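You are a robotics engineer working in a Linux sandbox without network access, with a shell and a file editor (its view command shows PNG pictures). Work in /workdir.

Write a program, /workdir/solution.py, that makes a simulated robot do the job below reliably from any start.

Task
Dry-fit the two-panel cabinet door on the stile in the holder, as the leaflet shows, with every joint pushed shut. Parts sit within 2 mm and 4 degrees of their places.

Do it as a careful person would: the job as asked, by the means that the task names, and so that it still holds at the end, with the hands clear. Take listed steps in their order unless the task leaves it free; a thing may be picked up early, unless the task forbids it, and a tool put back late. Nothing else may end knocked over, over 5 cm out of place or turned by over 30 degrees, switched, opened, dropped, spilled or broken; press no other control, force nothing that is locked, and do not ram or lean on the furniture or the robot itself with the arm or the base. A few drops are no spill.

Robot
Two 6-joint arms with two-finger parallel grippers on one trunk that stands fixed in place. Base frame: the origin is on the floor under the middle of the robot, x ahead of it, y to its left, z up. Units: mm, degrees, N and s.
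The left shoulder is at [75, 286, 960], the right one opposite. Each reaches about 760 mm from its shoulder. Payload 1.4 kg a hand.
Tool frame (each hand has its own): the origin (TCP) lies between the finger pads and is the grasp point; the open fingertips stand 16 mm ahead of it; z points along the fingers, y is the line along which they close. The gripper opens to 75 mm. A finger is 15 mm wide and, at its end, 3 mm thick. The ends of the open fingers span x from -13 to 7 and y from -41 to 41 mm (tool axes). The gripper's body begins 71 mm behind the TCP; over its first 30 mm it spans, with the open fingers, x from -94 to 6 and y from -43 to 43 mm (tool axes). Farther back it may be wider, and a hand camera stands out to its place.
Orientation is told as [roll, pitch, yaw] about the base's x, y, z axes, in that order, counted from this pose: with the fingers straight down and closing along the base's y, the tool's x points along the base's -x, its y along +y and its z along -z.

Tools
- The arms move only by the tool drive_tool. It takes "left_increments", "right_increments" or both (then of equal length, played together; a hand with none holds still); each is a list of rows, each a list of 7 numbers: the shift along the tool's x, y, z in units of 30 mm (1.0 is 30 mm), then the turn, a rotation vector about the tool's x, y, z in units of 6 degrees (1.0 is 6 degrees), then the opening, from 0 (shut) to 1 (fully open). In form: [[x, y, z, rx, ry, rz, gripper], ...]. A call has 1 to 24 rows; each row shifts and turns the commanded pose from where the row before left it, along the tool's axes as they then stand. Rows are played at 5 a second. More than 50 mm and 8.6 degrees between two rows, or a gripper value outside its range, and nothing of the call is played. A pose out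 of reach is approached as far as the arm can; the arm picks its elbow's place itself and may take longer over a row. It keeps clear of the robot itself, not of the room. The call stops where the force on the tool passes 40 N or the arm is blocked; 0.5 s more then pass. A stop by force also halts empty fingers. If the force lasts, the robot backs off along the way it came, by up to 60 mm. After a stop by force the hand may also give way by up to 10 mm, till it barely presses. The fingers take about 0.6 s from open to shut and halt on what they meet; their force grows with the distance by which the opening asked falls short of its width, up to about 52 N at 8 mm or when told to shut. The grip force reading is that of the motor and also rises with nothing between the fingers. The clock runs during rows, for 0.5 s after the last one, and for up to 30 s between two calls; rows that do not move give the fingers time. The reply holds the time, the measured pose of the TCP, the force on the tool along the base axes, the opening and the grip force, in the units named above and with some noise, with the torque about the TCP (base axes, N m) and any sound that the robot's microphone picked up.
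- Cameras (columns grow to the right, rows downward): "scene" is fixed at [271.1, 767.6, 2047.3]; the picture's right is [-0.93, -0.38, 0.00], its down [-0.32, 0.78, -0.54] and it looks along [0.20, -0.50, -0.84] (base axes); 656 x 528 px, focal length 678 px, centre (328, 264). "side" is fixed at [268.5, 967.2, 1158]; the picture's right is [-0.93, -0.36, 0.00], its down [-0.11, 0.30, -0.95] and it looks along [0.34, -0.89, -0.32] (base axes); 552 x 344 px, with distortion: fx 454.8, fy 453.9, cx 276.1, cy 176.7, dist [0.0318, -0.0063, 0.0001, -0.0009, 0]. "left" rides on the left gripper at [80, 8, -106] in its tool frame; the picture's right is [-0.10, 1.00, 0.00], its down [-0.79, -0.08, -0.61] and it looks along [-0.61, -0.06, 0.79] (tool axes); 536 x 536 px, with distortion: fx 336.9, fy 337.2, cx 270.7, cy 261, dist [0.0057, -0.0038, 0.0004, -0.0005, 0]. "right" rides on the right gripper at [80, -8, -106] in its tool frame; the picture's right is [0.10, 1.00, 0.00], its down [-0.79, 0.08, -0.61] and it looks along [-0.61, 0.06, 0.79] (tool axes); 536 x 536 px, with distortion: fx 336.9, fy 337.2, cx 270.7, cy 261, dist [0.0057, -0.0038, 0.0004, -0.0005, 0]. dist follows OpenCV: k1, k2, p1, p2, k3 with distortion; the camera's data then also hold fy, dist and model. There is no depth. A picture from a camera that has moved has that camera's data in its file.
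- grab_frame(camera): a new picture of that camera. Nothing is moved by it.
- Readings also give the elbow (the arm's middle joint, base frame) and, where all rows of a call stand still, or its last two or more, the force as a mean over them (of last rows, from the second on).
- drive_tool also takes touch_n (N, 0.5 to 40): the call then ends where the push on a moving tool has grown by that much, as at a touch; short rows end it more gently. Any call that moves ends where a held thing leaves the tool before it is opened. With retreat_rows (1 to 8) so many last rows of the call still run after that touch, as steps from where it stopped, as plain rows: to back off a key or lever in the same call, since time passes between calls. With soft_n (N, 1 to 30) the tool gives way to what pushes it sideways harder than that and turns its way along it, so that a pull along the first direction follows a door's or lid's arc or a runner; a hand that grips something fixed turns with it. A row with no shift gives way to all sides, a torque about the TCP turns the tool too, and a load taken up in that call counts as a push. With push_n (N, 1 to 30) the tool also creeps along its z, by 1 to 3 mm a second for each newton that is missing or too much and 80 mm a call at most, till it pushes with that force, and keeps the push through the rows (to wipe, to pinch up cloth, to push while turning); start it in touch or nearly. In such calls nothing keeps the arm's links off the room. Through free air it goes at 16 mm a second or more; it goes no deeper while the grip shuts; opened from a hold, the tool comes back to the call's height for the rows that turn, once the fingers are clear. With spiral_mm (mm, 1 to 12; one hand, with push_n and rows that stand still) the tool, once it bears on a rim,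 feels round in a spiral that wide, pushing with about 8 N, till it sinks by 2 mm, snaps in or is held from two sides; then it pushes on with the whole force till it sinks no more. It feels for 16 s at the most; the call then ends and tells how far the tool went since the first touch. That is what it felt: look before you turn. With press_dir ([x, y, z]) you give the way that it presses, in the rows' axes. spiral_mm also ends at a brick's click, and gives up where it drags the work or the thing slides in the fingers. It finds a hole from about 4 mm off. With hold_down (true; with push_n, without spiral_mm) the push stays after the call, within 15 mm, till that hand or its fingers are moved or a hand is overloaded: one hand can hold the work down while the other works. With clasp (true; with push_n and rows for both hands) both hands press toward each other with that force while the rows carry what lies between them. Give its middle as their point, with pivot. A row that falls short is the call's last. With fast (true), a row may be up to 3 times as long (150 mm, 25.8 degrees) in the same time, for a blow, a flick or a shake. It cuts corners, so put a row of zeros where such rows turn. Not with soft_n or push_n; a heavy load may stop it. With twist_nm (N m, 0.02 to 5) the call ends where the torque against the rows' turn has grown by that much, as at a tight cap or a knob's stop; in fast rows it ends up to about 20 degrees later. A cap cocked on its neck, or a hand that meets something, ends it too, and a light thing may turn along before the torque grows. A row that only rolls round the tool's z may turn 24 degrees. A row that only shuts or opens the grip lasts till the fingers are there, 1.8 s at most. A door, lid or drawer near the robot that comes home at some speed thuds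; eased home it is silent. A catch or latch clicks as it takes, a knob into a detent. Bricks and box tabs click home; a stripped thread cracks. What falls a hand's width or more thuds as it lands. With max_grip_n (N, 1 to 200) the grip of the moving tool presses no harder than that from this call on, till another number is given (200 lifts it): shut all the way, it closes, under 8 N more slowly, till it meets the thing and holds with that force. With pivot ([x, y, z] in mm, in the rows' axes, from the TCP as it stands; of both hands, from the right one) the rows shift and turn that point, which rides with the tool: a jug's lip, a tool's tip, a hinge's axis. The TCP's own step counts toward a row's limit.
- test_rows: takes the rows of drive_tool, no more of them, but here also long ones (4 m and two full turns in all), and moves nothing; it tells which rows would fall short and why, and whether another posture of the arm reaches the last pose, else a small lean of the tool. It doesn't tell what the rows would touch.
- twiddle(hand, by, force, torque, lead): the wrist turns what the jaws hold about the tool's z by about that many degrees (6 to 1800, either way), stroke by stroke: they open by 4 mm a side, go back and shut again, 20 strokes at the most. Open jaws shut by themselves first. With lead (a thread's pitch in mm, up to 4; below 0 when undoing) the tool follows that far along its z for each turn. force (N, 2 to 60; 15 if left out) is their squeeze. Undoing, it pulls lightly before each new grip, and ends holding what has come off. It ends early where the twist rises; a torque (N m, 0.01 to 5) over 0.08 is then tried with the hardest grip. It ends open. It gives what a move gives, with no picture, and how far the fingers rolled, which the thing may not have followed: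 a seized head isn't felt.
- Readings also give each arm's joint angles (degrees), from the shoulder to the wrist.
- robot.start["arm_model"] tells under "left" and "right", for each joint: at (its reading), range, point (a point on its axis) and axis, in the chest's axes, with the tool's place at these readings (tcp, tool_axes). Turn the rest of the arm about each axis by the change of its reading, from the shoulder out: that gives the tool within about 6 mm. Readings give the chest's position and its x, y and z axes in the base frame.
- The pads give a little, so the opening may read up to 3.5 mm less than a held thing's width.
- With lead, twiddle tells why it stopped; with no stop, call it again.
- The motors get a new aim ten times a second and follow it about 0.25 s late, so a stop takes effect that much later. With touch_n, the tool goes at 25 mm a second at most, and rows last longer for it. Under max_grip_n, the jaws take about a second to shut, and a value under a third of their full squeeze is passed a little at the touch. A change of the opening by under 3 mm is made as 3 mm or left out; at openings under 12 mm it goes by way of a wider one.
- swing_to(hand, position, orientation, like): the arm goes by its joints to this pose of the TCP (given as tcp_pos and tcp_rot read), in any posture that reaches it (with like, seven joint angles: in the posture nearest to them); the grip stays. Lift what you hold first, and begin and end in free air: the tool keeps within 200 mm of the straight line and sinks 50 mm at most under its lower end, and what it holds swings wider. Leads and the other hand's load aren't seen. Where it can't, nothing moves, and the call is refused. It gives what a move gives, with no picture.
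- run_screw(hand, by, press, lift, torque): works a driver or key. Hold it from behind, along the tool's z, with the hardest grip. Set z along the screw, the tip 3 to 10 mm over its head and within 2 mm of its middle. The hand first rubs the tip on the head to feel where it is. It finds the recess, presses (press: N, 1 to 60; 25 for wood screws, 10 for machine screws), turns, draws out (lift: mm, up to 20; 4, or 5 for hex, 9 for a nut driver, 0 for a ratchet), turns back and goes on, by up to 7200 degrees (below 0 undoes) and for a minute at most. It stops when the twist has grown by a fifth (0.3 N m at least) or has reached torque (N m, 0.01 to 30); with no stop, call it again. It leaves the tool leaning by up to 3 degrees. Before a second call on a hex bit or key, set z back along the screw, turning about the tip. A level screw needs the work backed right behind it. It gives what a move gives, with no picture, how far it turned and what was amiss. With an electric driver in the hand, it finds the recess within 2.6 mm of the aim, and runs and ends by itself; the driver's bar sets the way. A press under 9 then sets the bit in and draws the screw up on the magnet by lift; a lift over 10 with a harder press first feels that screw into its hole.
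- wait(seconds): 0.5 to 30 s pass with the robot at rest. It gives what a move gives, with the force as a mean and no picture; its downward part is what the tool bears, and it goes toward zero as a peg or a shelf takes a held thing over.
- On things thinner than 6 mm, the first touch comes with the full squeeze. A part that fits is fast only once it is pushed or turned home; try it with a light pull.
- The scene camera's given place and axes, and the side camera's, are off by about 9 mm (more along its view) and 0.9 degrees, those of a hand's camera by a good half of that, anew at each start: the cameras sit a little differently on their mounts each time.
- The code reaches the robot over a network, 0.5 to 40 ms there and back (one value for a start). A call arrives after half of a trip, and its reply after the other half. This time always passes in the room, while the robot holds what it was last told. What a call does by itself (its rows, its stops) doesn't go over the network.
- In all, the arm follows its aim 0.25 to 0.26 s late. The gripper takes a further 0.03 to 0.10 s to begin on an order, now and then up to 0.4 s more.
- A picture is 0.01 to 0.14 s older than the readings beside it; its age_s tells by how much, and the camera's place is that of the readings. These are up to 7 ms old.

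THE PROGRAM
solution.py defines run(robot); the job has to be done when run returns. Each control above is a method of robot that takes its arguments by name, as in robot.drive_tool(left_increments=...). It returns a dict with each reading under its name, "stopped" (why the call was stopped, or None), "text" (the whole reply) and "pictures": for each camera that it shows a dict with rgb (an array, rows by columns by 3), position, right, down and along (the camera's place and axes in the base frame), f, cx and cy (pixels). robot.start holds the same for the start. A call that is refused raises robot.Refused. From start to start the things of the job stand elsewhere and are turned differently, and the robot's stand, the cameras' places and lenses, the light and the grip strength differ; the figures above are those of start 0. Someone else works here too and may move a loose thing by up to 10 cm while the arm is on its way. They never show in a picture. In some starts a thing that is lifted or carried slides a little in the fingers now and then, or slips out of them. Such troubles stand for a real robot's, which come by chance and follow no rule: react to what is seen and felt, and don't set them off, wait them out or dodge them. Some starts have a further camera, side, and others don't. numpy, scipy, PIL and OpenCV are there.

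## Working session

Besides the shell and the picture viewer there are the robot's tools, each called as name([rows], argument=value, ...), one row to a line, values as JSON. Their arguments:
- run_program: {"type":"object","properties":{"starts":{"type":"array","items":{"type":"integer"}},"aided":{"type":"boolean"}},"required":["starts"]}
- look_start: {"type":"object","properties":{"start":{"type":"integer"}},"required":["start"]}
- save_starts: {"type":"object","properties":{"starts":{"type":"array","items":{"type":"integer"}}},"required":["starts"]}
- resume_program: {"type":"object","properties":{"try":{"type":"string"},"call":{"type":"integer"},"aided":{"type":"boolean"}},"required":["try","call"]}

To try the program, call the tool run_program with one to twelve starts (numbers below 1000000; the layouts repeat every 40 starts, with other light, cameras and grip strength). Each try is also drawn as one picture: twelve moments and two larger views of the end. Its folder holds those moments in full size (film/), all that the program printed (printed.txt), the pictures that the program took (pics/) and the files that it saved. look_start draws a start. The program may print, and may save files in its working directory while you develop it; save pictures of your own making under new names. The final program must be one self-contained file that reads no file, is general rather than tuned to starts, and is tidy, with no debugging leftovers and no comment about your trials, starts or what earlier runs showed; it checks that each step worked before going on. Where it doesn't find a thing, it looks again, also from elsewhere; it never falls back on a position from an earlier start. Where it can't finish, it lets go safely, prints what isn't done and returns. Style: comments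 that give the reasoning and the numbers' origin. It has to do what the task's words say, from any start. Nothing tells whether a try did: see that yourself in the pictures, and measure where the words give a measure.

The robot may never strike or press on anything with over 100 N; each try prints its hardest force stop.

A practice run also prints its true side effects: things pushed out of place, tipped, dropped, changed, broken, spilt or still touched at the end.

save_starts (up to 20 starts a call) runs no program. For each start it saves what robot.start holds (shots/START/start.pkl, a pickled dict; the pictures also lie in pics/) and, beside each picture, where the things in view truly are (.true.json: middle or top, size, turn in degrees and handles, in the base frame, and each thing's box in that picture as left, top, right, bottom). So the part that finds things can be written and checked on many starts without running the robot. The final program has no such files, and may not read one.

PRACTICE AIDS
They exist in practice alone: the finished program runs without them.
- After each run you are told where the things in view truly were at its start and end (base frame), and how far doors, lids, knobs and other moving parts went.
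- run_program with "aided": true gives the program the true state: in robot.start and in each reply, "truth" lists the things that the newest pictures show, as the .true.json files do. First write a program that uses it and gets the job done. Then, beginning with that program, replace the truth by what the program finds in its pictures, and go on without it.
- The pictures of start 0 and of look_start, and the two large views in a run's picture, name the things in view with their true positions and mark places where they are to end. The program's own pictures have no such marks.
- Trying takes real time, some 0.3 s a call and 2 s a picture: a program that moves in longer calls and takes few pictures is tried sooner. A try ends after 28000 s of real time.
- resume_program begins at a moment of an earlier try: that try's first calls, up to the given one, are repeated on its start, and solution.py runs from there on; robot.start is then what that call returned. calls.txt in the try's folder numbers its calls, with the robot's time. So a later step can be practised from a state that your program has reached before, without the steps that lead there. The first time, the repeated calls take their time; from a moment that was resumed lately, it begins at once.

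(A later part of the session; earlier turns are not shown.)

run_program(starts=[12,20,3,9,7,11], aided=true)

```text
start 12: the program ran to its end; ended at 1065 s after 679 calls; force stops 0; side effects: dr panel0 is still touched; dr panel0 does not stay where it was left; dr lock does not stay where it was left; dr rail1 does not stay where it was left; picture: runs/028_start12/film.png
truly, at the start (base frame, mm): door stile middle [347.0, -42.0, 750.0], turned -94.0 degrees; narrow rail middle [410.0, 225.0, 750.0], turned -85.0 degrees; wide rail middle [423.0, 324.0, 750.0], turned -89.0 degrees; narrow rail middle [378.0, 446.0, 750.0], turned -97.0 degrees; beech tenon middle [375.0, -297.0, 765.0], turned -96.0 degrees; beech tenon middle [369.0, -363.0, 765.0], turned -96.0 degrees; beech tenon middle [425.0, -302.0, 765.0], turned -96.0 degrees; beech tenon middle [418.0, -368.0, 765.0], turned -96.0 degrees; beech tenon middle [475.0, -307.0, 765.0], turned -96.0 degrees; beech tenon middle [468.0, -373.0, 765.0], turned -96.0 degrees; door panel middle [579.0, -355.0, 818.0], turned -126.0 degrees; door panel middle [625.0, -388.0, 818.0], turned -126.0 degrees; door stile middle [596.0, -23.0, 774.0], turned 150.0 degrees; tenon block middle [422.0, -335.0, 749.0], turned -96.0 degrees
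truly, at the end (base frame, mm): door stile middle [347.0, -42.0, 750.0], turned -94.0 degrees; narrow rail middle [546.0, 148.0, 862.0], turned -89.0 degrees; wide rail middle [540.0, -3.0, 865.0], turned -91.0 degrees; narrow rail middle [542.0, -162.0, 864.0], turned 89.0 degrees; beech tenon middle [425.0, -302.0, 765.0], turned -96.0 degrees; beech tenon middle [475.0, -307.0, 765.0], turned -96.0 degrees; beech tenon middle [468.0, -373.0, 765.0], turned -96.0 degrees; door panel middle [528.0, -79.0, 979.0], turned -88.0 degrees; door panel middle [625.0, -388.0, 818.0], turned -126.0 degrees; door stile middle [547.0, -10.0, 774.0], turned 90.0 degrees; tenon block middle [422.0, -335.0, 749.0], turned -96.0 degrees; panel stand middle [604.0, -373.0, 753.0], turned -126.0 degrees
EXC
calls 679 1112s

start 20: the program ran to its end; ended at 752 s after 446 calls; force stops 0; side effects: dr panel0 is still touched; picture: runs/028_start20/film.png
truly, at the start (base frame, mm): door stile middle [412.0, -78.0, 750.0], turned -86.0 degrees; narrow rail middle [401.0, 155.0, 750.0], turned -84.0 degrees; wide rail middle [450.0, 266.0, 750.0], turned -80.0 degrees; narrow rail middle [434.0, 405.0, 750.0], turned -86.0 degrees; beech tenon middle [355.0, -345.0, 765.0], turned -72.0 degrees; beech tenon middle [376.0, -408.0, 765.0], turned -72.0 degrees; beech tenon middle [403.0, -330.0, 765.0], turned -72.0 degrees; beech tenon middle [423.0, -392.0, 765.0], turned -72.0 degrees; beech tenon middle [450.0, -314.0, 765.0], turned -72.0 degrees; beech tenon middle [471.0, -376.0, 765.0], turned -72.0 degrees; door panel middle [664.0, -301.0, 818.0], turned -125.0 degrees; door panel middle [710.0, -333.0, 818.0], turned -125.0 degrees; door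 stile middle [547.0, -60.0, 774.0], turned -90.0 degrees; tenon block middle [413.0, -361.0, 749.0], turned -72.0 degrees; panel stand middle [689.0, -319.0, 753.0], turned -125.0 degrees
truly, at the end (base frame, mm): door stile middle [412.0, -78.0, 750.0], turned -86.0 degrees; narrow rail middle [546.0, 98.0, 862.0], turned -90.0 degrees; wide rail middle [546.0, -59.0, 862.0], turned -90.0 degrees; narrow rail middle [547.0, -217.0, 862.0], turned 90.0 degrees; beech tenon middle [547.0, 98.0, 797.0], turned 90.0 degrees; beech tenon middle [547.0, -60.0, 796.0], turned -91.0 degrees; beech tenon middle [547.0, -218.0, 797.0], turned -90.0 degrees; beech tenon middle [422.0, -392.0, 765.0], turned -71.0 degrees; beech tenon middle [449.0, -314.0, 765.0], turned -71.0 degrees; beech tenon middle [470.0, -376.0, 765.0], turned -71.0 degrees; door panel middle [547.0, -141.0, 884.0], turned -90.0 degrees; door panel middle [710.0, -333.0, 818.0], turned -125.0 degrees; door stile middle [547.0, -59.0, 774.0], turned -90.0 degrees; panel stand middle [689.0, -319.0, 753.0], turned -125.0 degrees; tenon block middle [412.0, -361.0, 749.0], turned -71.0 degrees
EXC
calls 446 741s

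start 3: the program ran to its end; ended at 744 s after 408 calls; force stops 0; side effects: dr panel0 is still touched; picture: runs/028_start3/film.png
truly, at the start (base frame, mm): door stile middle [334.0, -107.0, 750.0], turned -86.0 degrees; narrow rail middle [412.0, 181.0, 750.0], turned -81.0 degrees; wide rail middle [356.0, 275.0, 750.0], turned -99.0 degrees; narrow rail middle [369.0, 363.0, 750.0], turned -99.0 degrees; beech tenon middle [314.0, -397.0, 765.0], turned -77.0 degrees; beech tenon middle [328.0, -461.0, 765.0], turned -77.0 degrees; beech tenon middle [363.0, -386.0, 765.0], turned -77.0 degrees; beech tenon middle [377.0, -450.0, 765.0], turned -77.0 degrees; beech tenon middle [412.0, -375.0, 765.0], turned -77.0 degrees; beech tenon middle [426.0, -439.0, 765.0], turned -77.0 degrees; door panel middle [592.0, -376.0, 818.0], turned -127.0 degrees; door panel middle [637.0, -410.0, 818.0], turned -127.0 degrees; door stile middle [569.0, 3.0, 762.0], turned 86.0 degrees; tenon block middle [370.0, -418.0, 749.0], turned -77.0 degrees; panel stand middle [617.0, -395.0, 753.0], turned -127.0 degrees
truly, at the end (base frame, mm): door stile middle [334.0, -107.0, 750.0], turned -86.0 degrees; narrow rail middle [493.0, -217.0, 862.0], turned 89.0 degrees; wide rail middle [494.0, -60.0, 862.0], turned -91.0 degrees; narrow rail middle [497.0, 98.0, 862.0], turned -90.0 degrees; beech tenon middle [497.0, 97.0, 797.0], turned 89.0 degrees; beech tenon middle [376.0, -450.0, 765.0], turned -77.0 degrees; beech tenon middle [410.0, -375.0, 765.0], turned -77.0 degrees; beech tenon middle [425.0, -439.0, 765.0], turned -77.0 degrees; door panel middle [491.0, -142.0, 911.0], turned -90.0 degrees; door panel middle [637.0, -410.0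, 818.0], turned -127.0 degrees; door stile middle [497.0, -60.0, 774.0], turned 90.0 degrees; tenon block middle [369.0, -418.0, 749.0], turned -77.0 degrees; panel stand middle [617.0, -395.0, 753.0], turned -127.0 degrees
EXC
calls 408 724s

start 9: the program ran to its end; ended at 1494 s after 954 calls; force stops 0; side effects: none; picture: runs/028_start9/film.png
truly, at the start (base frame, mm): door stile middle [371.0, 41.0, 750.0], turned -78.0 degrees; narrow rail middle [395.0, 280.0, 750.0], turned -97.0 degrees; wide rail middle [409.0, 369.0, 750.0], turned -101.0 degrees; narrow rail middle [516.0, 490.0, 750.0], turned -101.0 degrees; beech tenon middle [380.0, -235.0, 765.0], turned -88.0 degrees; beech tenon middle [383.0, -301.0, 765.0], turned -88.0 degrees; beech tenon middle [430.0, -233.0, 765.0], turned -88.0 degrees; beech tenon middle [433.0, -299.0, 765.0], turned -88.0 degrees; beech tenon middle [480.0, -231.0, 765.0], turned -88.0 degrees; beech tenon middle [483.0, -297.0, 765.0], turned -88.0 degrees; door panel middle [601.0, -294.0, 818.0], turned -122.0 degrees; door panel middle [648.0, -323.0, 818.0], turned -122.0 degrees; door stile middle [638.0, 96.0, 762.0], turned -78.0 degrees; tenon block middle [432.0, -266.0, 749.0], turned -88.0 degrees
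truly, at the end (base frame, mm): door stile middle [371.0, 41.0, 750.0], turned -78.0 degrees; narrow rail middle [547.0, 196.0, 862.0], turned 90.0 degrees; wide rail middle [376.0, 313.0, 750.0], turned 163.0 degrees; narrow rail middle [516.0, 490.0, 750.0], turned -101.0 degrees; beech tenon middle [547.0, 197.0, 797.0], turned -90.0 degrees; beech tenon middle [547.0, 40.0, 797.0], turned -91.0 degrees; beech tenon middle [547.0, -118.0, 797.0], turned -90.0 degrees; beech tenon middle [434.0, -299.0, 765.0], turned -88.0 degrees; beech tenon middle [483.0, -231.0, 765.0], turned -88.0 degrees; beech tenon middle [484.0, -297.0, 765.0], turned -88.0 degrees; door panel middle [601.0, -294.0, 818.0], turned -122.0 degrees; door panel middle [648.0, -323.0, 818.0], turned -122.0 degrees; door stile middle [547.0, 40.0, 774.0], turned -90.0 degrees
not done: middle rail, right rail, left panel, right panel, upper left tenon, upper middle tenon, upper right tenon, upper stile
calls 954 1679s

start 7: the program ran to its end; ended at 967 s after 606 calls; force stops 0; side effects: dr panel0 is still touched; picture: runs/028_start7/film.png
truly, at the start (base frame, mm): door stile middle [384.0, 4.0, 750.0], turned -88.0 degrees; narrow rail middle [431.0, 239.0, 750.0], turned -102.0 degrees; wide rail middle [513.0, 370.0, 750.0], turned -81.0 degrees; narrow rail middle [550.0, 488.0, 750.0], turned -61.0 degrees; beech tenon middle [437.0, -278.0, 765.0], turned -73.0 degrees; beech tenon middle [455.0, -341.0, 765.0], turned -73.0 degrees; beech tenon middle [485.0, -264.0, 765.0], turned -73.0 degrees; beech tenon middle [503.0, -327.0, 765.0], turned -73.0 degrees; beech tenon middle [532.0, -250.0, 765.0], turned -73.0 degrees; beech tenon middle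 [551.0, -313.0, 765.0], turned -73.0 degrees; door panel middle [680.0, -214.0, 818.0], turned -129.0 degrees; door panel middle [724.0, -249.0, 818.0], turned -129.0 degrees; door stile middle [639.0, 50.0, 774.0], turned 38.0 degrees; tenon block middle [494.0, -295.0, 749.0], turned -73.0 degrees
truly, at the end (base frame, mm): door stile middle [384.0, 4.0, 750.0], turned -88.0 degrees; narrow rail middle [597.0, 198.0, 862.0], turned -90.0 degrees; wide rail middle [596.0, 39.0, 862.0], turned -92.0 degrees; narrow rail middle [596.0, -118.0, 862.0], turned 89.0 degrees; beech tenon middle [597.0, 198.0, 796.0], turned 88.0 degrees; beech tenon middle [597.0, 40.0, 797.0], turned -93.0 degrees; beech tenon middle [597.0, -118.0, 797.0], turned -90.0 degrees; beech tenon middle [503.0, -327.0, 765.0], turned -73.0 degrees; beech tenon middle [532.0, -250.0, 765.0], turned -73.0 degrees; beech tenon middle [551.0, -313.0, 765.0], turned -73.0 degrees; door panel middle [597.0, 122.0, 911.0], turned -90.0 degrees; door panel middle [724.0, -249.0, 818.0], turned -129.0 degrees; door stile middle [597.0, 40.0, 774.0], turned 90.0 degrees; panel stand middle [704.0, -233.0, 753.0], turned -129.0 degrees; tenon block middle [493.0, -296.0, 749.0], turned -73.0 degrees; leaflet middle [848.0, 410.0, 873.0], turned -79.0 degrees
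EXC
calls 606 990s

start 11: the program ran to its end; ended at 916 s after 567 calls; force stops 0; side effects: none; picture: runs/028_start11/film.png
truly, at the start (base frame, mm): door stile middle [411.0, 77.0, 750.0], turned -80.0 degrees; narrow rail middle [449.0, 354.0, 750.0], turned -81.0 degrees; wide rail middle [532.0, 434.0, 750.0], turned -91.0 degrees; narrow rail middle [531.0, 530.0, 750.0], turned -114.0 degrees; beech tenon middle [398.0, -236.0, 765.0], turned -77.0 degrees; beech tenon middle [413.0, -301.0, 765.0], turned -77.0 degrees; beech tenon middle [447.0, -225.0, 765.0], turned -77.0 degrees; beech tenon middle [462.0, -290.0, 765.0], turned -77.0 degrees; beech tenon middle [496.0, -214.0, 765.0], turned -77.0 degrees; beech tenon middle [510.0, -279.0, 765.0], turned -77.0 degrees; door panel middle [650.0, -252.0, 818.0], turned -123.0 degrees; door panel middle [697.0, -282.0, 818.0], turned -123.0 degrees; door stile middle [656.0, 15.0, 773.0], turned -55.0 degrees; tenon block middle [454.0, -258.0, 749.0], turned -77.0 degrees
truly, at the end (base frame, mm): door stile middle [411.0, 77.0, 750.0], turned -80.0 degrees; narrow rail middle [596.0, 246.0, 862.0], turned -90.0 degrees; wide rail middle [597.0, 89.0, 862.0], turned -90.0 degrees; narrow rail middle [600.0, -68.0, 862.0], turned 90.0 degrees; beech tenon middle [596.0, 246.0, 797.0], turned -90.0 degrees; beech tenon middle [597.0, -68.0, 797.0], turned -90.0 degrees; beech tenon middle [462.0, -290.0, 765.0], turned -77.0 degrees; beech tenon middle [496.0, -215.0, 765.0], turned -77.0 degrees; beech tenon middle [510.0, -279.0, 765.0], turned -77.0 degrees; door panel middle [659.0, -255.0, 818.0], turned -123.0 degrees; door panel middle [698.0, -281.0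, 818.0], turned -123.0 degrees; door stile middle [597.0, 89.0, 774.0], turned -90.0 degrees; tenon block middle [454.0, -258.0, 749.0], turned -77.0 degrees
EXC
calls 565 950s
```

```bash
cd /workdir; for s in 20 3 7 12 11; do echo "=== $s"; ./trc $s | tail -14 | cut -c1-220; done
```

```text
=== 20
 ~~~~^^^^^^^^^^^^
 File "/workdir/dev/all.py", line 2646, in fill
 return fit_part(cell, plan, part)
 File "/workdir/dev/all.py", line 2118, in fit_part
 release_panel(cell, arm, way)
 ~~~~~~~~~~~~~^^^^^^^^^^^^^^^^
 File "/workdir/dev/all.py", line 1999, in release_panel
 goals = shift(forks / 2 - 3) @ tipped(upright, unit(np.cross(upright[:3, 2], X)), angles[:, None], tip)
 ~~~~~~^^^^^^^^^^^^^^^^^^^^^^^^^^^^^^^^^^^^^^^^^^^^^^^^^^^^^^^^^^^^^^^^^^
 File "/workdir/dev/all.py", line 1145, in tipped
 R = exp6(np.concatenate([0 * axis, axis * angle], -1))[..., :3, :3]
 ~~~~~~~~~~~~~~^^^^^^^^^^^^^^^^^^^^^^^^^^^^^^
ValueError: all the input arrays must have same number of dimensions, but the array at index 0 has 1 dimension(s) and the array at index 1 has 2 dimension(s)

=== 3
 ~~~~^^^^^^^^^^^^
 File "/workdir/dev/all.py", line 2646, in fill
 return fit_part(cell, plan, part)
 File "/workdir/dev/all.py", line 2118, in fit_part
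 release_panel(cell, arm, way)
 ~~~~~~~~~~~~~^^^^^^^^^^^^^^^^
 File "/workdir/dev/all.py", line 1999, in release_panel
 goals = shift(forks / 2 - 3) @ tipped(upright, unit(np.cross(upright[:3, 2], X)), angles[:, None], tip)
 ~~~~~~^^^^^^^^^^^^^^^^^^^^^^^^^^^^^^^^^^^^^^^^^^^^^^^^^^^^^^^^^^^^^^^^^^
 File "/workdir/dev/all.py", line 1145, in tipped
 R = exp6(np.concatenate([0 * axis, axis * angle], -1))[..., :3, :3]
 ~~~~~~~~~~~~~~^^^^^^^^^^^^^^^^^^^^^^^^^^^^^^
ValueError: all the input arrays must have same number of dimensions, but the array at index 0 has 1 dimension(s) and the array at index 1 has 2 dimension(s)

=== 7
 ~~~~^^^^^^^^^^^^
 File "/workdir/dev/all.py", line 2646, in fill
 return fit_part(cell, plan, part)
 File "/workdir/dev/all.py", line 2118, in fit_part
 release_panel(cell, arm, way)
 ~~~~~~~~~~~~~^^^^^^^^^^^^^^^^
 File "/workdir/dev/all.py", line 1999, in release_panel
 goals = shift(forks / 2 - 3) @ tipped(upright, unit(np.cross(upright[:3, 2], X)), angles[:, None], tip)
 ~~~~~~^^^^^^^^^^^^^^^^^^^^^^^^^^^^^^^^^^^^^^^^^^^^^^^^^^^^^^^^^^^^^^^^^^
 File "/workdir/dev/all.py", line 1145, in tipped
 R = exp6(np.concatenate([0 * axis, axis * angle], -1))[..., :3, :3]
 ~~~~~~~~~~~~~~^^^^^^^^^^^^^^^^^^^^^^^^^^^^^^
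ValueError: all the input arrays must have same number of dimensions, but the array at index 0 has 1 dimension(s) and the array at index 1 has 2 dimension(s)

=== 12
 ~~~~^^^^^^^^^^^^
 File "/workdir/dev/all.py", line 2646, in fill
 return fit_part(cell, plan, part)
 File "/workdir/dev/all.py", line 2118, in fit_part
 release_panel(cell, arm, way)
 ~~~~~~~~~~~~~^^^^^^^^^^^^^^^^
 File "/workdir/dev/all.py", line 1999, in release_panel
 goals = shift(forks / 2 - 3) @ tipped(upright, unit(np.cross(upright[:3, 2], X)), angles[:, None], tip)
 ~~~~~~^^^^^^^^^^^^^^^^^^^^^^^^^^^^^^^^^^^^^^^^^^^^^^^^^^^^^^^^^^^^^^^^^^
 File "/workdir/dev/all.py", line 1145, in tipped
 R = exp6(np.concatenate([0 * axis, axis * angle], -1))[..., :3, :3]
 ~~~~~~~~~~~~~~^^^^^^^^^^^^^^^^^^^^^^^^^^^^^^
ValueError: all the input arrays must have same number of dimensions, but the array at index 0 has 1 dimension(s) and the array at index 1 has 2 dimension(s)

=== 11
 File "/workdir/dev/all.py", line 844, in glide
 self.play(np.vstack([rows] + [rows[-1]] * rest))
 ~~~~~~~~~^^^^^^^^^^^^^^^^^^^^^^^^^^^^^^^^^^^^^^^
 File "/workdir/dev/all.py", line 810, in play
 reply = self.robot.drive_tool(**{f"{self.name}_increments": rows.tolist()}, **options)
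 File "/workdir/dev/hook.py", line 29, in f
 r=getattr(s.r,n)(**k); N[1]+=1
 ~~~~~~~~~~~~^^
Refused: row 1 steps farther than a row can; nothing moved
```

```bash
cd /workdir; wc -l src/*.py; cat trc ev mo; cat dev/stub.py dev/hook.py; cat src/j_fitting.py
```

```text
    99 src/a_geometry.py
   181 src/b_shapes.py
   248 src/c_vision.py
   150 src/d_hand.py
   264 src/e_arm.py
   189 src/f_parts.py
   354 src/g_cell.py
   198 src/h_plan.py
   234 src/i_skills.py
   327 src/j_fitting.py
   343 src/k_finding.py
   141 src/l_job.py
  2728 total
#!/bin/bash
# tr [start] : newest trace
d=$(ls -d /workdir/runs/*start$1 | tail -1); cat $d/trace.txt | sed 's/  */ /g; s/\[ /[/g; s/ \]/]/g' | cut -c1-${W:-240}
#!/bin/bash
# ev START : the events of the newest run
W=${W:-170} ./trc $1 | grep -v 'look L.*True\|show L\|PRINT setback\|] line \|] ev \|] find \|] examine \|clamped'
#!/usr/bin/env python3
# mo START n1 n2 ... [-s scale] : mosaic of look pictures of the newest run
import sys,glob,cv2,numpy as np
a=sys.argv[1:]; s=None
if '-s' in a: s=float(a[-1]); a=a[:-2]
d=sorted(glob.glob(f'/workdir/runs/*start{a[0]}'))[-1] if '_' not in a[0] else '/workdir/runs/'+a[0]
ims=[cv2.imread(f'{d}/L{int(n):03d}.jpg') for n in a[1:]]
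s=s or (1 if len(ims)==1 else .65)
ims=[cv2.resize(i,None,fx=s,fy=s,interpolation=cv2.INTER_AREA) for i in ims]
h=max(i.shape[0] for i in ims); w=max(i.shape[1] for i in ims)
ims=[np.pad(i,((0,h-i.shape[0]),(0,w-i.shape[1]),(0,0))) for i in ims]; n=min(2,len(ims))
while len(ims)%n: ims.append(0*ims[0])
cv2.imwrite('/workdir/dev/m.png',np.vstack([np.hstack(ims[i:i+n]) for i in range(0,len(ims),n)]))
import os; os.environ['OMP_NUM_THREADS']='1'
import sys; sys.path.insert(0,'/workdir/dev')
from hook import go
def run(robot): go(robot)
"""development logging: overlays of every look, trace of every call"""
from sim import *
import core
LOG=open('trace.txt','w'); N=[0,0]
def say(*a): print(f'[{N[1]}]',*a,file=LOG,flush=True)
core.say=say
_look=Cell.look
def look(self,arms,freedoms=(),reach=12,views=None,least=SOFT):
    t=time.time(); before={b:b.T for b in self.bodies}
    fit=_look(self,arms,freedoms,reach,views,least); N[0]+=1
    ims=[]; at=0
    for v in fit.views:
        im=cv2.resize(v.rgb[:,:,::-1],None,fx=3,fy=3,interpolation=cv2.INTER_CUBIC); c=[]
        for e in fit.edges:
            if e.view is not v: continue
            for u,m,w in zip(e.uv,fit.matched[at:],e.weight): cv2.circle(im,(int((u[0]+.5)*3),int((u[1]+.5)*3)),1,(0,255,0) if m>.45*w else (0,0,255),-1)
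            at+=len(e.uv)
            if freedoms and e.body is freedoms[0].members[0] and len(e.uv): c=e.uv
        ims.append(cv2.resize(im,None,fx=1/3,fy=1/3,interpolation=cv2.INTER_AREA))
        x,y=np.clip((np.mean(c,0) if len(c) else v.centre)*3-268,0,np.array(im.shape[1::-1])-536).astype(int); ims.append(im[y:y+536,x:x+536])
    mosaic(ims,2,f'L{N[0]:03d}.jpg')
    say(f'look L{N[0]:03d}',[a.name for a in arms],fit.found,'sup %.2f/%d'%fit.support(),*['| %s %.2f/%d'%(f.members[0].name,*fit.support(f.members))+' '+str(f.spread@f.x) for f in freedoms],'cam %.1f/%.1f'%tuple(np.max([norm((f.spread@f.x).reshape(2,3)) for f in fit.freedoms[len(freedoms):]],0)),'%.1fs'%(time.time()-t))
    return fit
Cell.look=look
class Spy:
    def __init__(s,robot): s.r=robot; s.start=robot.start; s.Refused=robot.Refused; s.truth=None; s.last={}; s.seen={}
    def __getattr__(s,n):
        def f(**k):
            r=getattr(s.r,n)(**k); N[1]+=1
            if n=='grab_frame' and k['camera'] in ('scene','side'):
                if k['camera'] not in s.last: pickle.dump(r['pictures'][k['camera']],open(k['camera']+'.pkl','wb'))
                s.last.update(r['pictures'])
            if r.get('truth'):
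                s.truth=r['truth']
                for t in s.truth:
                    if t['name'] in ('tenon block','panel stand'):
                        p=np.r_[t['centre'],t['yaw']]; o=s.seen.setdefault(t['name'],p)
                        if norm(p-o)>2.5: say('MOVED',t['name'],p-o); s.seen[t['name']]=p
            extra=[l for l in r['text'].split('\n') if l and not l.startswith(('clock','left_','right_','chest','left joints','right joints','stops so far'))] if n!='grab_frame' else ''
            if extra: say(n,extra)
            return r
        return f
def true(cell,name):
    return [(t['centre'],t['yaw'],t['tilt']) for t in cell.robot.truth or [] if name in t['name']]
def show(views,bodies,scene):
    N[0]+=1; mosaic([draw(v,bodies,scene,2,col=(0,0,255)) for v in views],1,f'L{N[0]:03d}.jpg'); say(f'show L{N[0]:03d}')
core.show=show
_fv=core.fixed_view
def fixed_view(cell,camera):
    v=_fv(cell,camera); return v
_survey=core.survey
def survey(cell):
    try: _survey(cell)
    finally:
        if cell.robot.last.get('scene'):
            v=View(cell.robot.last['scene']); v.T=cell.cameras['scene']; show([v],cell.bodies,cell.bodies)
core.survey=survey
_drive=core.drive_home
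def drive_home(cell,seat):
    r=_drive(cell,seat)
    say('true',r,[t for t in true(cell,seat.part.name) if norm(np.array(t[0])-seat.T[:3,3])<45])
    return r
core.drive_home=drive_home
_complete=core.complete
def complete(cell,seat):
    dump(cell,f'state{N[1]:04d}.pkl'); _complete(cell,seat)
core.complete=complete
_regain=core.regain
def regain(cell):
    dump(cell,f'setback{N[1]:04d}.pkl'); _regain(cell)
core.regain=regain
def resume(robot,path):
    import traceback
    robot=Spy(robot); cell=undump(path,robot)
    for a in cell.arms: a.read(robot.start); a.anchor()
    try:
        for seat in cell.open_seats(): persist(cell,functools.partial(complete,cell,seat))
        persist(cell,functools.partial(finish,cell))
    except Exception: say(traceback.format_exc()[-1500:]); print('EXC')
    print('calls',N[1])
def go(robot):
    import traceback
    core.print=lambda *a: (say('PRINT',*a), print(*a) if 'setback' not in a[0] else 0)
    t=time.time()
    try: core.run(Spy(robot))
    except Exception: say(traceback.format_exc()[-1500:]); print('EXC')
    print('calls',N[1],'%.0fs'%(time.time()-t))
LAG=open('lag.txt','w')
def log_lag(arm,q,travel): print(arm.name,N[1],'miss',np.round(q-arm.q,2).tolist(),'lag',np.round(arm.aim-arm.q,2).tolist(),'mm %.1f'%norm((arm.tool(q)-arm.tool())[:3,3]),file=LAG,flush=True)
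core.log_lag=log_lag


# ---------------------------------------------------------------------------
# Putting a part into its seat, and pushing it home
# ---------------------------------------------------------------------------

SHUT = 0.9                              # a joint with a smaller gap (mm) is taken as shut
FORCES = (18, 27, 35, 41)               # push fits take up to about 25 N; the robot stops at 40
FLANK = np.array([5.4, 0, 2])           # on the straight side of the shut fingers
# What the pictures cannot resolve is searched for, a little way along and across the door.
SEARCH = ((0, 0), (0, 0), (0, 1.5), (0, -1.5), (1.5, 0), (-1.5, 0))


def look_at_joint(cell, freedom):
    """Both hand cameras look, so that neither has to judge a distance along its line of sight."""
    standing = cell.door and cell.door[0] not in freedom.members
    cell.locate(cell.arms, [freedom] + (cell.rocking() if standing else []), 16)


def lower_edge(arm, way):
    """The two ends of the held part's lower edge, in the tool's frame."""
    half, up = way.seat.kind.shape.half, np.sign(way.seat.T[2, 2])
    return apply(inv(way.flip @ arm.grasp), [(s * half[0], 0, -half[2] * up) for s in (-1, 1)])


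def line_up(cell, arm, way, offset):
    """Brings the part's lower edge to just above where it goes in."""
    seat = way.seat
    beyond = seat.kind.shape.half[1] * 0.65 if seat.wedge else 0
    for height in (7, 4, 4, 4, 4):
        look_at_joint(cell, cell.in_jaws(arm))
        goal = shift(*offset) @ way.tool(arm.grasp, seat.entry + height, way.tilt, beyond)
        ends = lower_edge(arm, way)
        off = apply(arm.tool(), ends) - apply(goal, ends)
        say('line', height, off.ravel())
        if height == 4 and norm(off[:, :2]).max() < 1.0 and np.abs(off[:, 2]).max() < 3:
            return
        arm.settle(goal, 0.8, points=ends)


def entered(cell, arm, seat, depth):
    """Looks whether the held part is so deep in its seat, at both ends."""
    look_at_joint(cell, cell.in_jaws(arm))
    misses = seat.misses(arm.held.T)
    say('entered', misses.ravel(), arm.force, [round(cell.lean(r), 1) for r in seat.rails])
    return misses[:, 2].max() < seat.entry - depth and np.abs(misses[:, :2]).max() < 4


def plug_in(cell, arm, way, offset):
    """Lowers a part onto its tapered tenons; tells whether it went past their tips."""
    seat, part = way.seat, arm.held
    arm.move(shift(*offset) @ way.tool(arm.grasp, seat.entry - 3, 0), speed=3)
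    say('down', seat.misses(part.T).ravel(), arm.force)
    if seat.misses(part.T)[:, 2].max() > seat.entry - 3.5:
        arm.shove(4, 6, sway=sway(seat))
    return entered(cell, arm, seat, 2)


def slide_in(cell, arm, way, offset):
    """Lowers a panel past its bevel into both grooves, and then on as far as the hand can go."""
    seat = way.seat
    arm.move(shift(*offset) @ way.tool(arm.grasp, seat.entry - 7.5, way.lean), speed=3)
    if seat.misses(arm.held.T)[:, 2].max() > seat.entry - 5:
        arm.shove(3, 1.5, lower_edge(arm, way).mean(0), sway=sway(seat))
    if not entered(cell, arm, seat, 4 - way.lean / 15):
        return False
    if not way.at_mouth:
        heights = np.linspace(seat.entry - 12, way.hold, 8)
        arm.through([arm.solve(way.tool(arm.grasp, height, way.lean))[0] for height in heights], 8)
        say('slid', seat.misses(arm.held.T).ravel(), arm.force)
    return True


def release_panel(cell, arm, way):
    """Lets a panel slide home. One that leans in the mouth of its grooves is first stood up.

    For that the jaws open to a loose fork: it need not be in line with the panel, so it gets farther.
    """
    part, upright = arm.held, way.tool(arm.grasp, way.hold, -1)
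    angles, tip = np.arange(0, 41, 5), apply(upright, 16 * Z)
    forks = 11 + (part.kind.way_out(arm.grasp) - 10) * np.tan(angles * DEG)
    goals = shift(forks / 2 - 3) @ tipped(upright, unit(np.cross(upright[:3, 2], X)), angles[:, None], tip)
    best = np.argmax(np.minimum(arm.solve(goals)[1], 10))
    arm.relax()
    arm.held = None
    if way.at_mouth:
        arm.jaws(forks[best])
        part.T = way.seat.T @ shift(z=way.hold) @ way.flip
        arm.move(goals[best], speed=3)
        say('stood up', angles[best], forks[best], log6(inv(goals[best]) @ arm.tool()))
    arm.jaws(50)


def wedge_in(cell, arm, way, offset):
    """Sets the tilted stile's foot into the holder, draws it against the near blocks and rights it.

    The arm is too soft to press by overshooting, so it is told the forces: down, and toward itself.
    """
    seat, foot = way.seat, lower_edge(arm, way).mean(0)

    def go(stages, down, back):
        path, _ = arm.solve(np.array([shift(*offset) @ way.tool(arm.grasp, seat.entry - depth, tilt, beyond)
                                      for depth, tilt, beyond in stages]))
        arm.through(list(path), 8, force=-down * Z - back * X, point=foot)
        say('wedge', np.array(stages[-1]), seat.misses(arm.held.T).ravel(), arm.force, arm.width)

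    go([(2, way.tilt, 0.65 * seat.kind.shape.half[1])], 1, 0)
    go([(3, way.tilt, 0)], 2, 3)
    if way.tilt > way.lean:
        go([(4, tilt, 0) for tilt in np.linspace(way.tilt, way.lean, 4)], 1, 1.5)
    if way.lean:                        # let go at the mouth, it rights itself by its weight
        return entered(cell, arm, seat, 0.5)
    go([(7, 0, 0), (10, 0, 0)], 0, 0)
    if not entered(cell, arm, seat, 3):
        return False
    offset = 0 * offset
    go([(depth, 0, 0) for depth in np.linspace(10, seat.entry, 4)], 0, 0)
    return True


def sway(seat):
    """How much a push may swing across the door: a fraction of a newton tips the rails."""
    return 0.25 if seat.rails else 1.0


def coaxing(seat, part):
    """The sideways force that frees a loose fit: toward its lower end, and against its tilt."""
    ends, up = seat.misses(part.T)[:, 2], part.T[:3, 2] * np.sign(part.T[2, 2])
    force = seat.T[:3, 0] * np.clip((ends[0] - ends[1]) / 2, -4, 4) - X * np.clip(40 * up[0], -3, 3)
    return 0 * Z if seat.joints or seat.rails else force


def push_home(cell, arm, way):
    """Pushes a gripped part down to where it is to be let go, unless it slides in the jaws."""
    seat, part, grasp = way.seat, arm.held, arm.grasp
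    for count, force in enumerate(seat.pushes):
        gap = seat.misses(part.T)[:, 2].max() - way.hold
        if gap < SHUT + count / 2 or norm(log6(inv(grasp) @ arm.grasp)[:3]) > 3.5:
            break
        arm.shove(min(gap, 14), force, aside=coaxing(seat, part), sway=sway(seat))
        say('push', force, seat.misses(part.T).ravel(), arm.force, 'give %.1f' % arm.give(arm.q))
        look_at_joint(cell, cell.in_jaws(arm, 3))
        say('   seen', seat.misses(part.T).ravel(), log6(inv(grasp) @ arm.grasp), [round(cell.lean(r), 1) for r in seat.rails])
    # A rail can swivel on its tenon; it is left square, for the panels' sake. Others are left upright.
    if seat.rails and abs(cell.lean(seat.rails[0])) > 1.5:
        arm.move(seat.upright @ inv(seat.T) @ arm.tool(), speed=3)
    askew = log6(inv(seat.T @ way.flip) @ part.T)[5] * part.T[2, 2]
    if abs(askew) > 1.2 and part.name == "rail":
        arm.move(about(part.T[:3, 3], rz(-askew)) @ arm.tool(), speed=3)
        say('square', askew, log6(inv(seat.T @ way.flip) @ part.T))


def in_seat(seat, part, mm):
    """A part in its seat can slide up and down, rock a little, and has some play."""
    half = seat.kind.shape.half
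    foot = part.T @ shift(z=(10 - half[2]) * np.sign(part.T[2, 2]))
    rock = min(1.5, mm / half[0] / DEG)
    return Freedom([part], foot, [0.5, 0.3, mm, 1.0, rock, min(1.0, 0.3 / half[0] / DEG)])


def follow_down(cell, way, part):
    """Finds a loose-fitting part that was let go: it may have slid home, part way, or not at all."""
    seat, perched = way.seat, part.T
    views = [cell.view(arm) for arm in cell.arms]
    cell.bodies.remove(part)
    cell.look(cell.arms, cell.rocking() if cell.door else (), 24, views)
    cell.bodies.append(part)
    results = []
    for height in (None, *np.arange(0, seat.misses(perched)[:, 2].max() + 4, 8)):
        part.T = perched if height is None else seat.T @ shift(z=height) @ way.flip
        fit = Fit(views, [part], cell.bodies, [in_space(part, 3, 4) if height is None
                                               else in_seat(seat, part, 3)], 12)
        results.append((fit.evidence([part]) * (0.9 if height is None else 1), part.T))
    evidence, part.T = max(results, key=lambda result: result[0])
    say('followed', np.array([e for e, _ in results]), seat.misses(part.T).ravel())
    if evidence < 0:
        cell.lose(part)
        raise Setback(f"the {part.name} is gone from its seat")


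def fit_part(cell, plan, part):
    arm, way, seat = plan.arm, plan.way, plan.way.seat
    half = seat.kind.shape.half
    mouth = seat.T[:3, 3] + Z * (seat.entry - half[2])
    cell.attend(arm, [way.tool(arm.grasp, seat.entry + 16, way.tilt), way.tool(arm.grasp, way.hold, way.lean)],
                mouth + corners((-half[0], 0, 3), (half[0], 0, 25)) @ cell.holder.T[:3, :3].T)
    insert = plug_in if seat.joints else wedge_in if seat.wedge else slide_in
    for along, across in SEARCH:
        offset = cell.holder.T[:3, :3] @ (along, across, 0)
        line_up(cell, arm, way, offset)
        above = arm.tool()
        if insert(cell, arm, way, offset):
            break
        arm.move(shift(z=above[2, 3] - arm.tool()[2, 3] + 3) @ arm.tool())
    else:
        raise Setback(f"the {part.name} does not go in")
    if not way.lean:
        with contextlib.suppress(Setback):
            push_home(cell, arm, way)
    if part.shape is PANEL:
        release_panel(cell, arm, way)
    else:
        let_go(arm)
    part.examined = True
    if not seat.joints:
        follow_down(cell, way, part)
    if seat.flip(part) is None:
        raise Setback(f"the {part.name} has not gone into its seat")
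    cell.seat(seat, part, way.flip)


def press_pose(cell, arm, seat, point, force):
    """The cheapest way to set the shut fingers on a point, and the tool's point that bears."""
    part = seat.part
    heading, pitch, roll = grid(range(-90, 91, 15), [*range(0, 76, 6), 90], range(-90, 91, 30))
    level = pitch == 90
    R = rz(heading) @ ry(-pitch) @ DOWN @ rz((roll - heading) * ~level)
    # The tips' lowest edge bears; it is set a little short, as the tips' end holds better on a
    # narrow top than their flank.
    tip = corners((-4.5, -2.5, 16), (3.5, 2.5, 16))
    low = np.exp(-(R @ tip.T)[:, 2] / 0.5)
    bearing = np.where(level[:, None], FLANK, (low / low.sum(1, keepdims=True)) @ tip)
    T = pose(R, point - (R @ bearing[..., None])[..., 0])
    q, leeway = arm.solve(np.array([shift(z=14) @ T, shift(z=-8) @ T]))
    # Closing across the door, the tips would be narrow enough to sink into a mortise.
    i = np.flatnonzero((leeway.min(0) > 8) & (np.abs(R[:, 0, 1]) < 0.75))
    gap = body_gap(arm.balls(q[1, i], 0), ARM_RADII, cell.obstacles(*cell.door))
    door = body_gap(arm.balls(q[0, i], 0), ARM_RADII, cell.door) - 10
    give = arm.give(q[1, i])
    # On a swaying, narrow edge only the level flank stays put, but it makes the arm very soft.
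    skids = bool(seat.rails) * (part.shape.half[1] < 6 or force < 5) * 3 * np.abs(R[i, 0, 2])
    cost = np.full(len(T), np.inf)
    cost[i] = (np.where(level[i], 1.2, pitch[i] / 40 + skids) + np.abs(roll[i]) / 300 + give / 10
               + np.maximum(force - LONGEST_LEAD / give, 0) / 8
               + cramp(np.minimum(gap, 2 * door), leeway.min(0)[i]))
    best = cost.argmin()
    return cost[best], T[best], bearing[best]


def lowered(seat, part, x, by):
    """Where the part is if it has gone down at x; a long one then turns about its other end."""
    if len(seat.joints) < 2 or not x:
        return shift(z=-by) @ part.T
    return part.T @ about(-x * X, ry(by / (2 * x) / DEG * np.sign(part.T[2, 2])))


def press(cell, seat, x, forces):
    """Presses on a part's top at x along it, harder and harder, until that joint has gone down.

    A door that leans is first drawn upright, by the friction of a light touch.
    """
    part = seat.part

    def spot(T=None):
        return apply(upward(part.T if T is None else T), (x, 0, part.shape.half[2]))

    def gap():
        return np.interp(x, part.shape.half[0] * np.array([-1, 1]), seat.misses(part.T)[:, 2])

    def look(mm):
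        look_at_joint(cell, in_seat(seat, part, mm))
        part.T = seat.snap(part.T)

    def right_door():
        astray = (spot() - spot(seat.upright))[0]
        if seat.rails and abs(astray) > 4:
            arm.move(shift(-astray) @ arm.tool(), speed=3, force=-2 * Z, point=bearing)
            say('righted', astray)

    options = [(*press_pose(cell, arm, seat, spot(), np.median(forces)), arm) for arm in cell.arms]
    cost, T, bearing, arm = min(options, key=lambda option: option[0])
    if np.isinf(cost):
        raise NoWay("no hand reaches where the part has to be pressed")
    start, stroke = gap(), 7 if seat.joints else 30
    cell.shut(arm)
    cell.attend(arm, [shift(z=14) @ T, T], spot() + corners((0, -25, 2), (0, 25, 20)))
    for height in (6, 3):
        look(1.5)
        T[:3, 3] = spot() - T[:3, :3] @ bearing
        arm.settle(shift(z=height) @ T, points=[bearing])
    arm.move(shift(z=-2) @ T, speed=3)
    for force in forces:
        right_door()
        before = apply(arm.tool(), bearing)[2]
        arm.shove(np.clip(gap(), 0, stroke), force, bearing, coaxing(seat, part), sway(seat))
        sunk = max(before - apply(arm.tool(), bearing)[2], 0)
        part.T = lowered(seat, part, x, np.clip(gap(), 0, sunk))
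        look(1.5 + sunk / 2)
        astray = apply(arm.tool(), bearing) - spot()
        say('press', arm.name, x, force, 'give %.1f pitch %.0f sunk %.1f' % (arm.give(arm.q), angle_between(T[:3, 2], -Z), sunk), seat.misses(part.T).ravel(), astray, [round(cell.lean(r), 1) for r in seat.rails])
        if gap() < max(SHUT, start - 7 if len(seat.joints) > 1 else 0) or norm(astray[:2]) > 7:
            break
    right_door()
    arm.move(shift(z=20) @ arm.tool())


def inspect(cell, seat):
    """Measures how far a part stands proud of its seat, looking from elsewhere if need be."""
    part = seat.part
    for arm in (None, *cell.arms):
        with contextlib.suppress(Setback):
            if arm:
                cell.watch(arm, apply(part.T, part.shape.vertices) + 3 * Z, fresh=[arm.q])
            look_at_joint(cell, in_seat(seat, part, 2.5))
            say('seated', seat.name, seat.misses(part.T).ravel(), [round(cell.lean(r), 1) for r in seat.rails])
            if seat.flip(part) is not None:
                gaps, part.T = seat.gaps(part.T), seat.snap(part.T)
                return gaps
    cell.lose(part)
    raise Setback(f"the {part.name} is not in its seat")


def drive_home(cell, seat):
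    """Presses on a part's widest joint until all are shut, and leaves the door upright.

    Tells the widest gap that is left. A panel has 3 mm of room under the upper stile.
    """
    for _ in range(1 + 3 * max(len(seat.joints), 1)):
        gaps = inspect(cell, seat)
        leaning = max(seat.rails, key=lambda rail: abs(cell.lean(rail)), default=None)
        if gaps.max() > (2.5 if seat.kind is PANEL_KIND else SHUT):
            press(cell, seat, (seat.joints or [0])[gaps.argmax()], FORCES if seat.joints else (3, 5, 8))
        elif leaning and abs(cell.lean(leaning)) > ASKEW:
            press(cell, seat, 0, [1])
        else:
            return gaps.max()
    return inspect(cell, seat).max()
```

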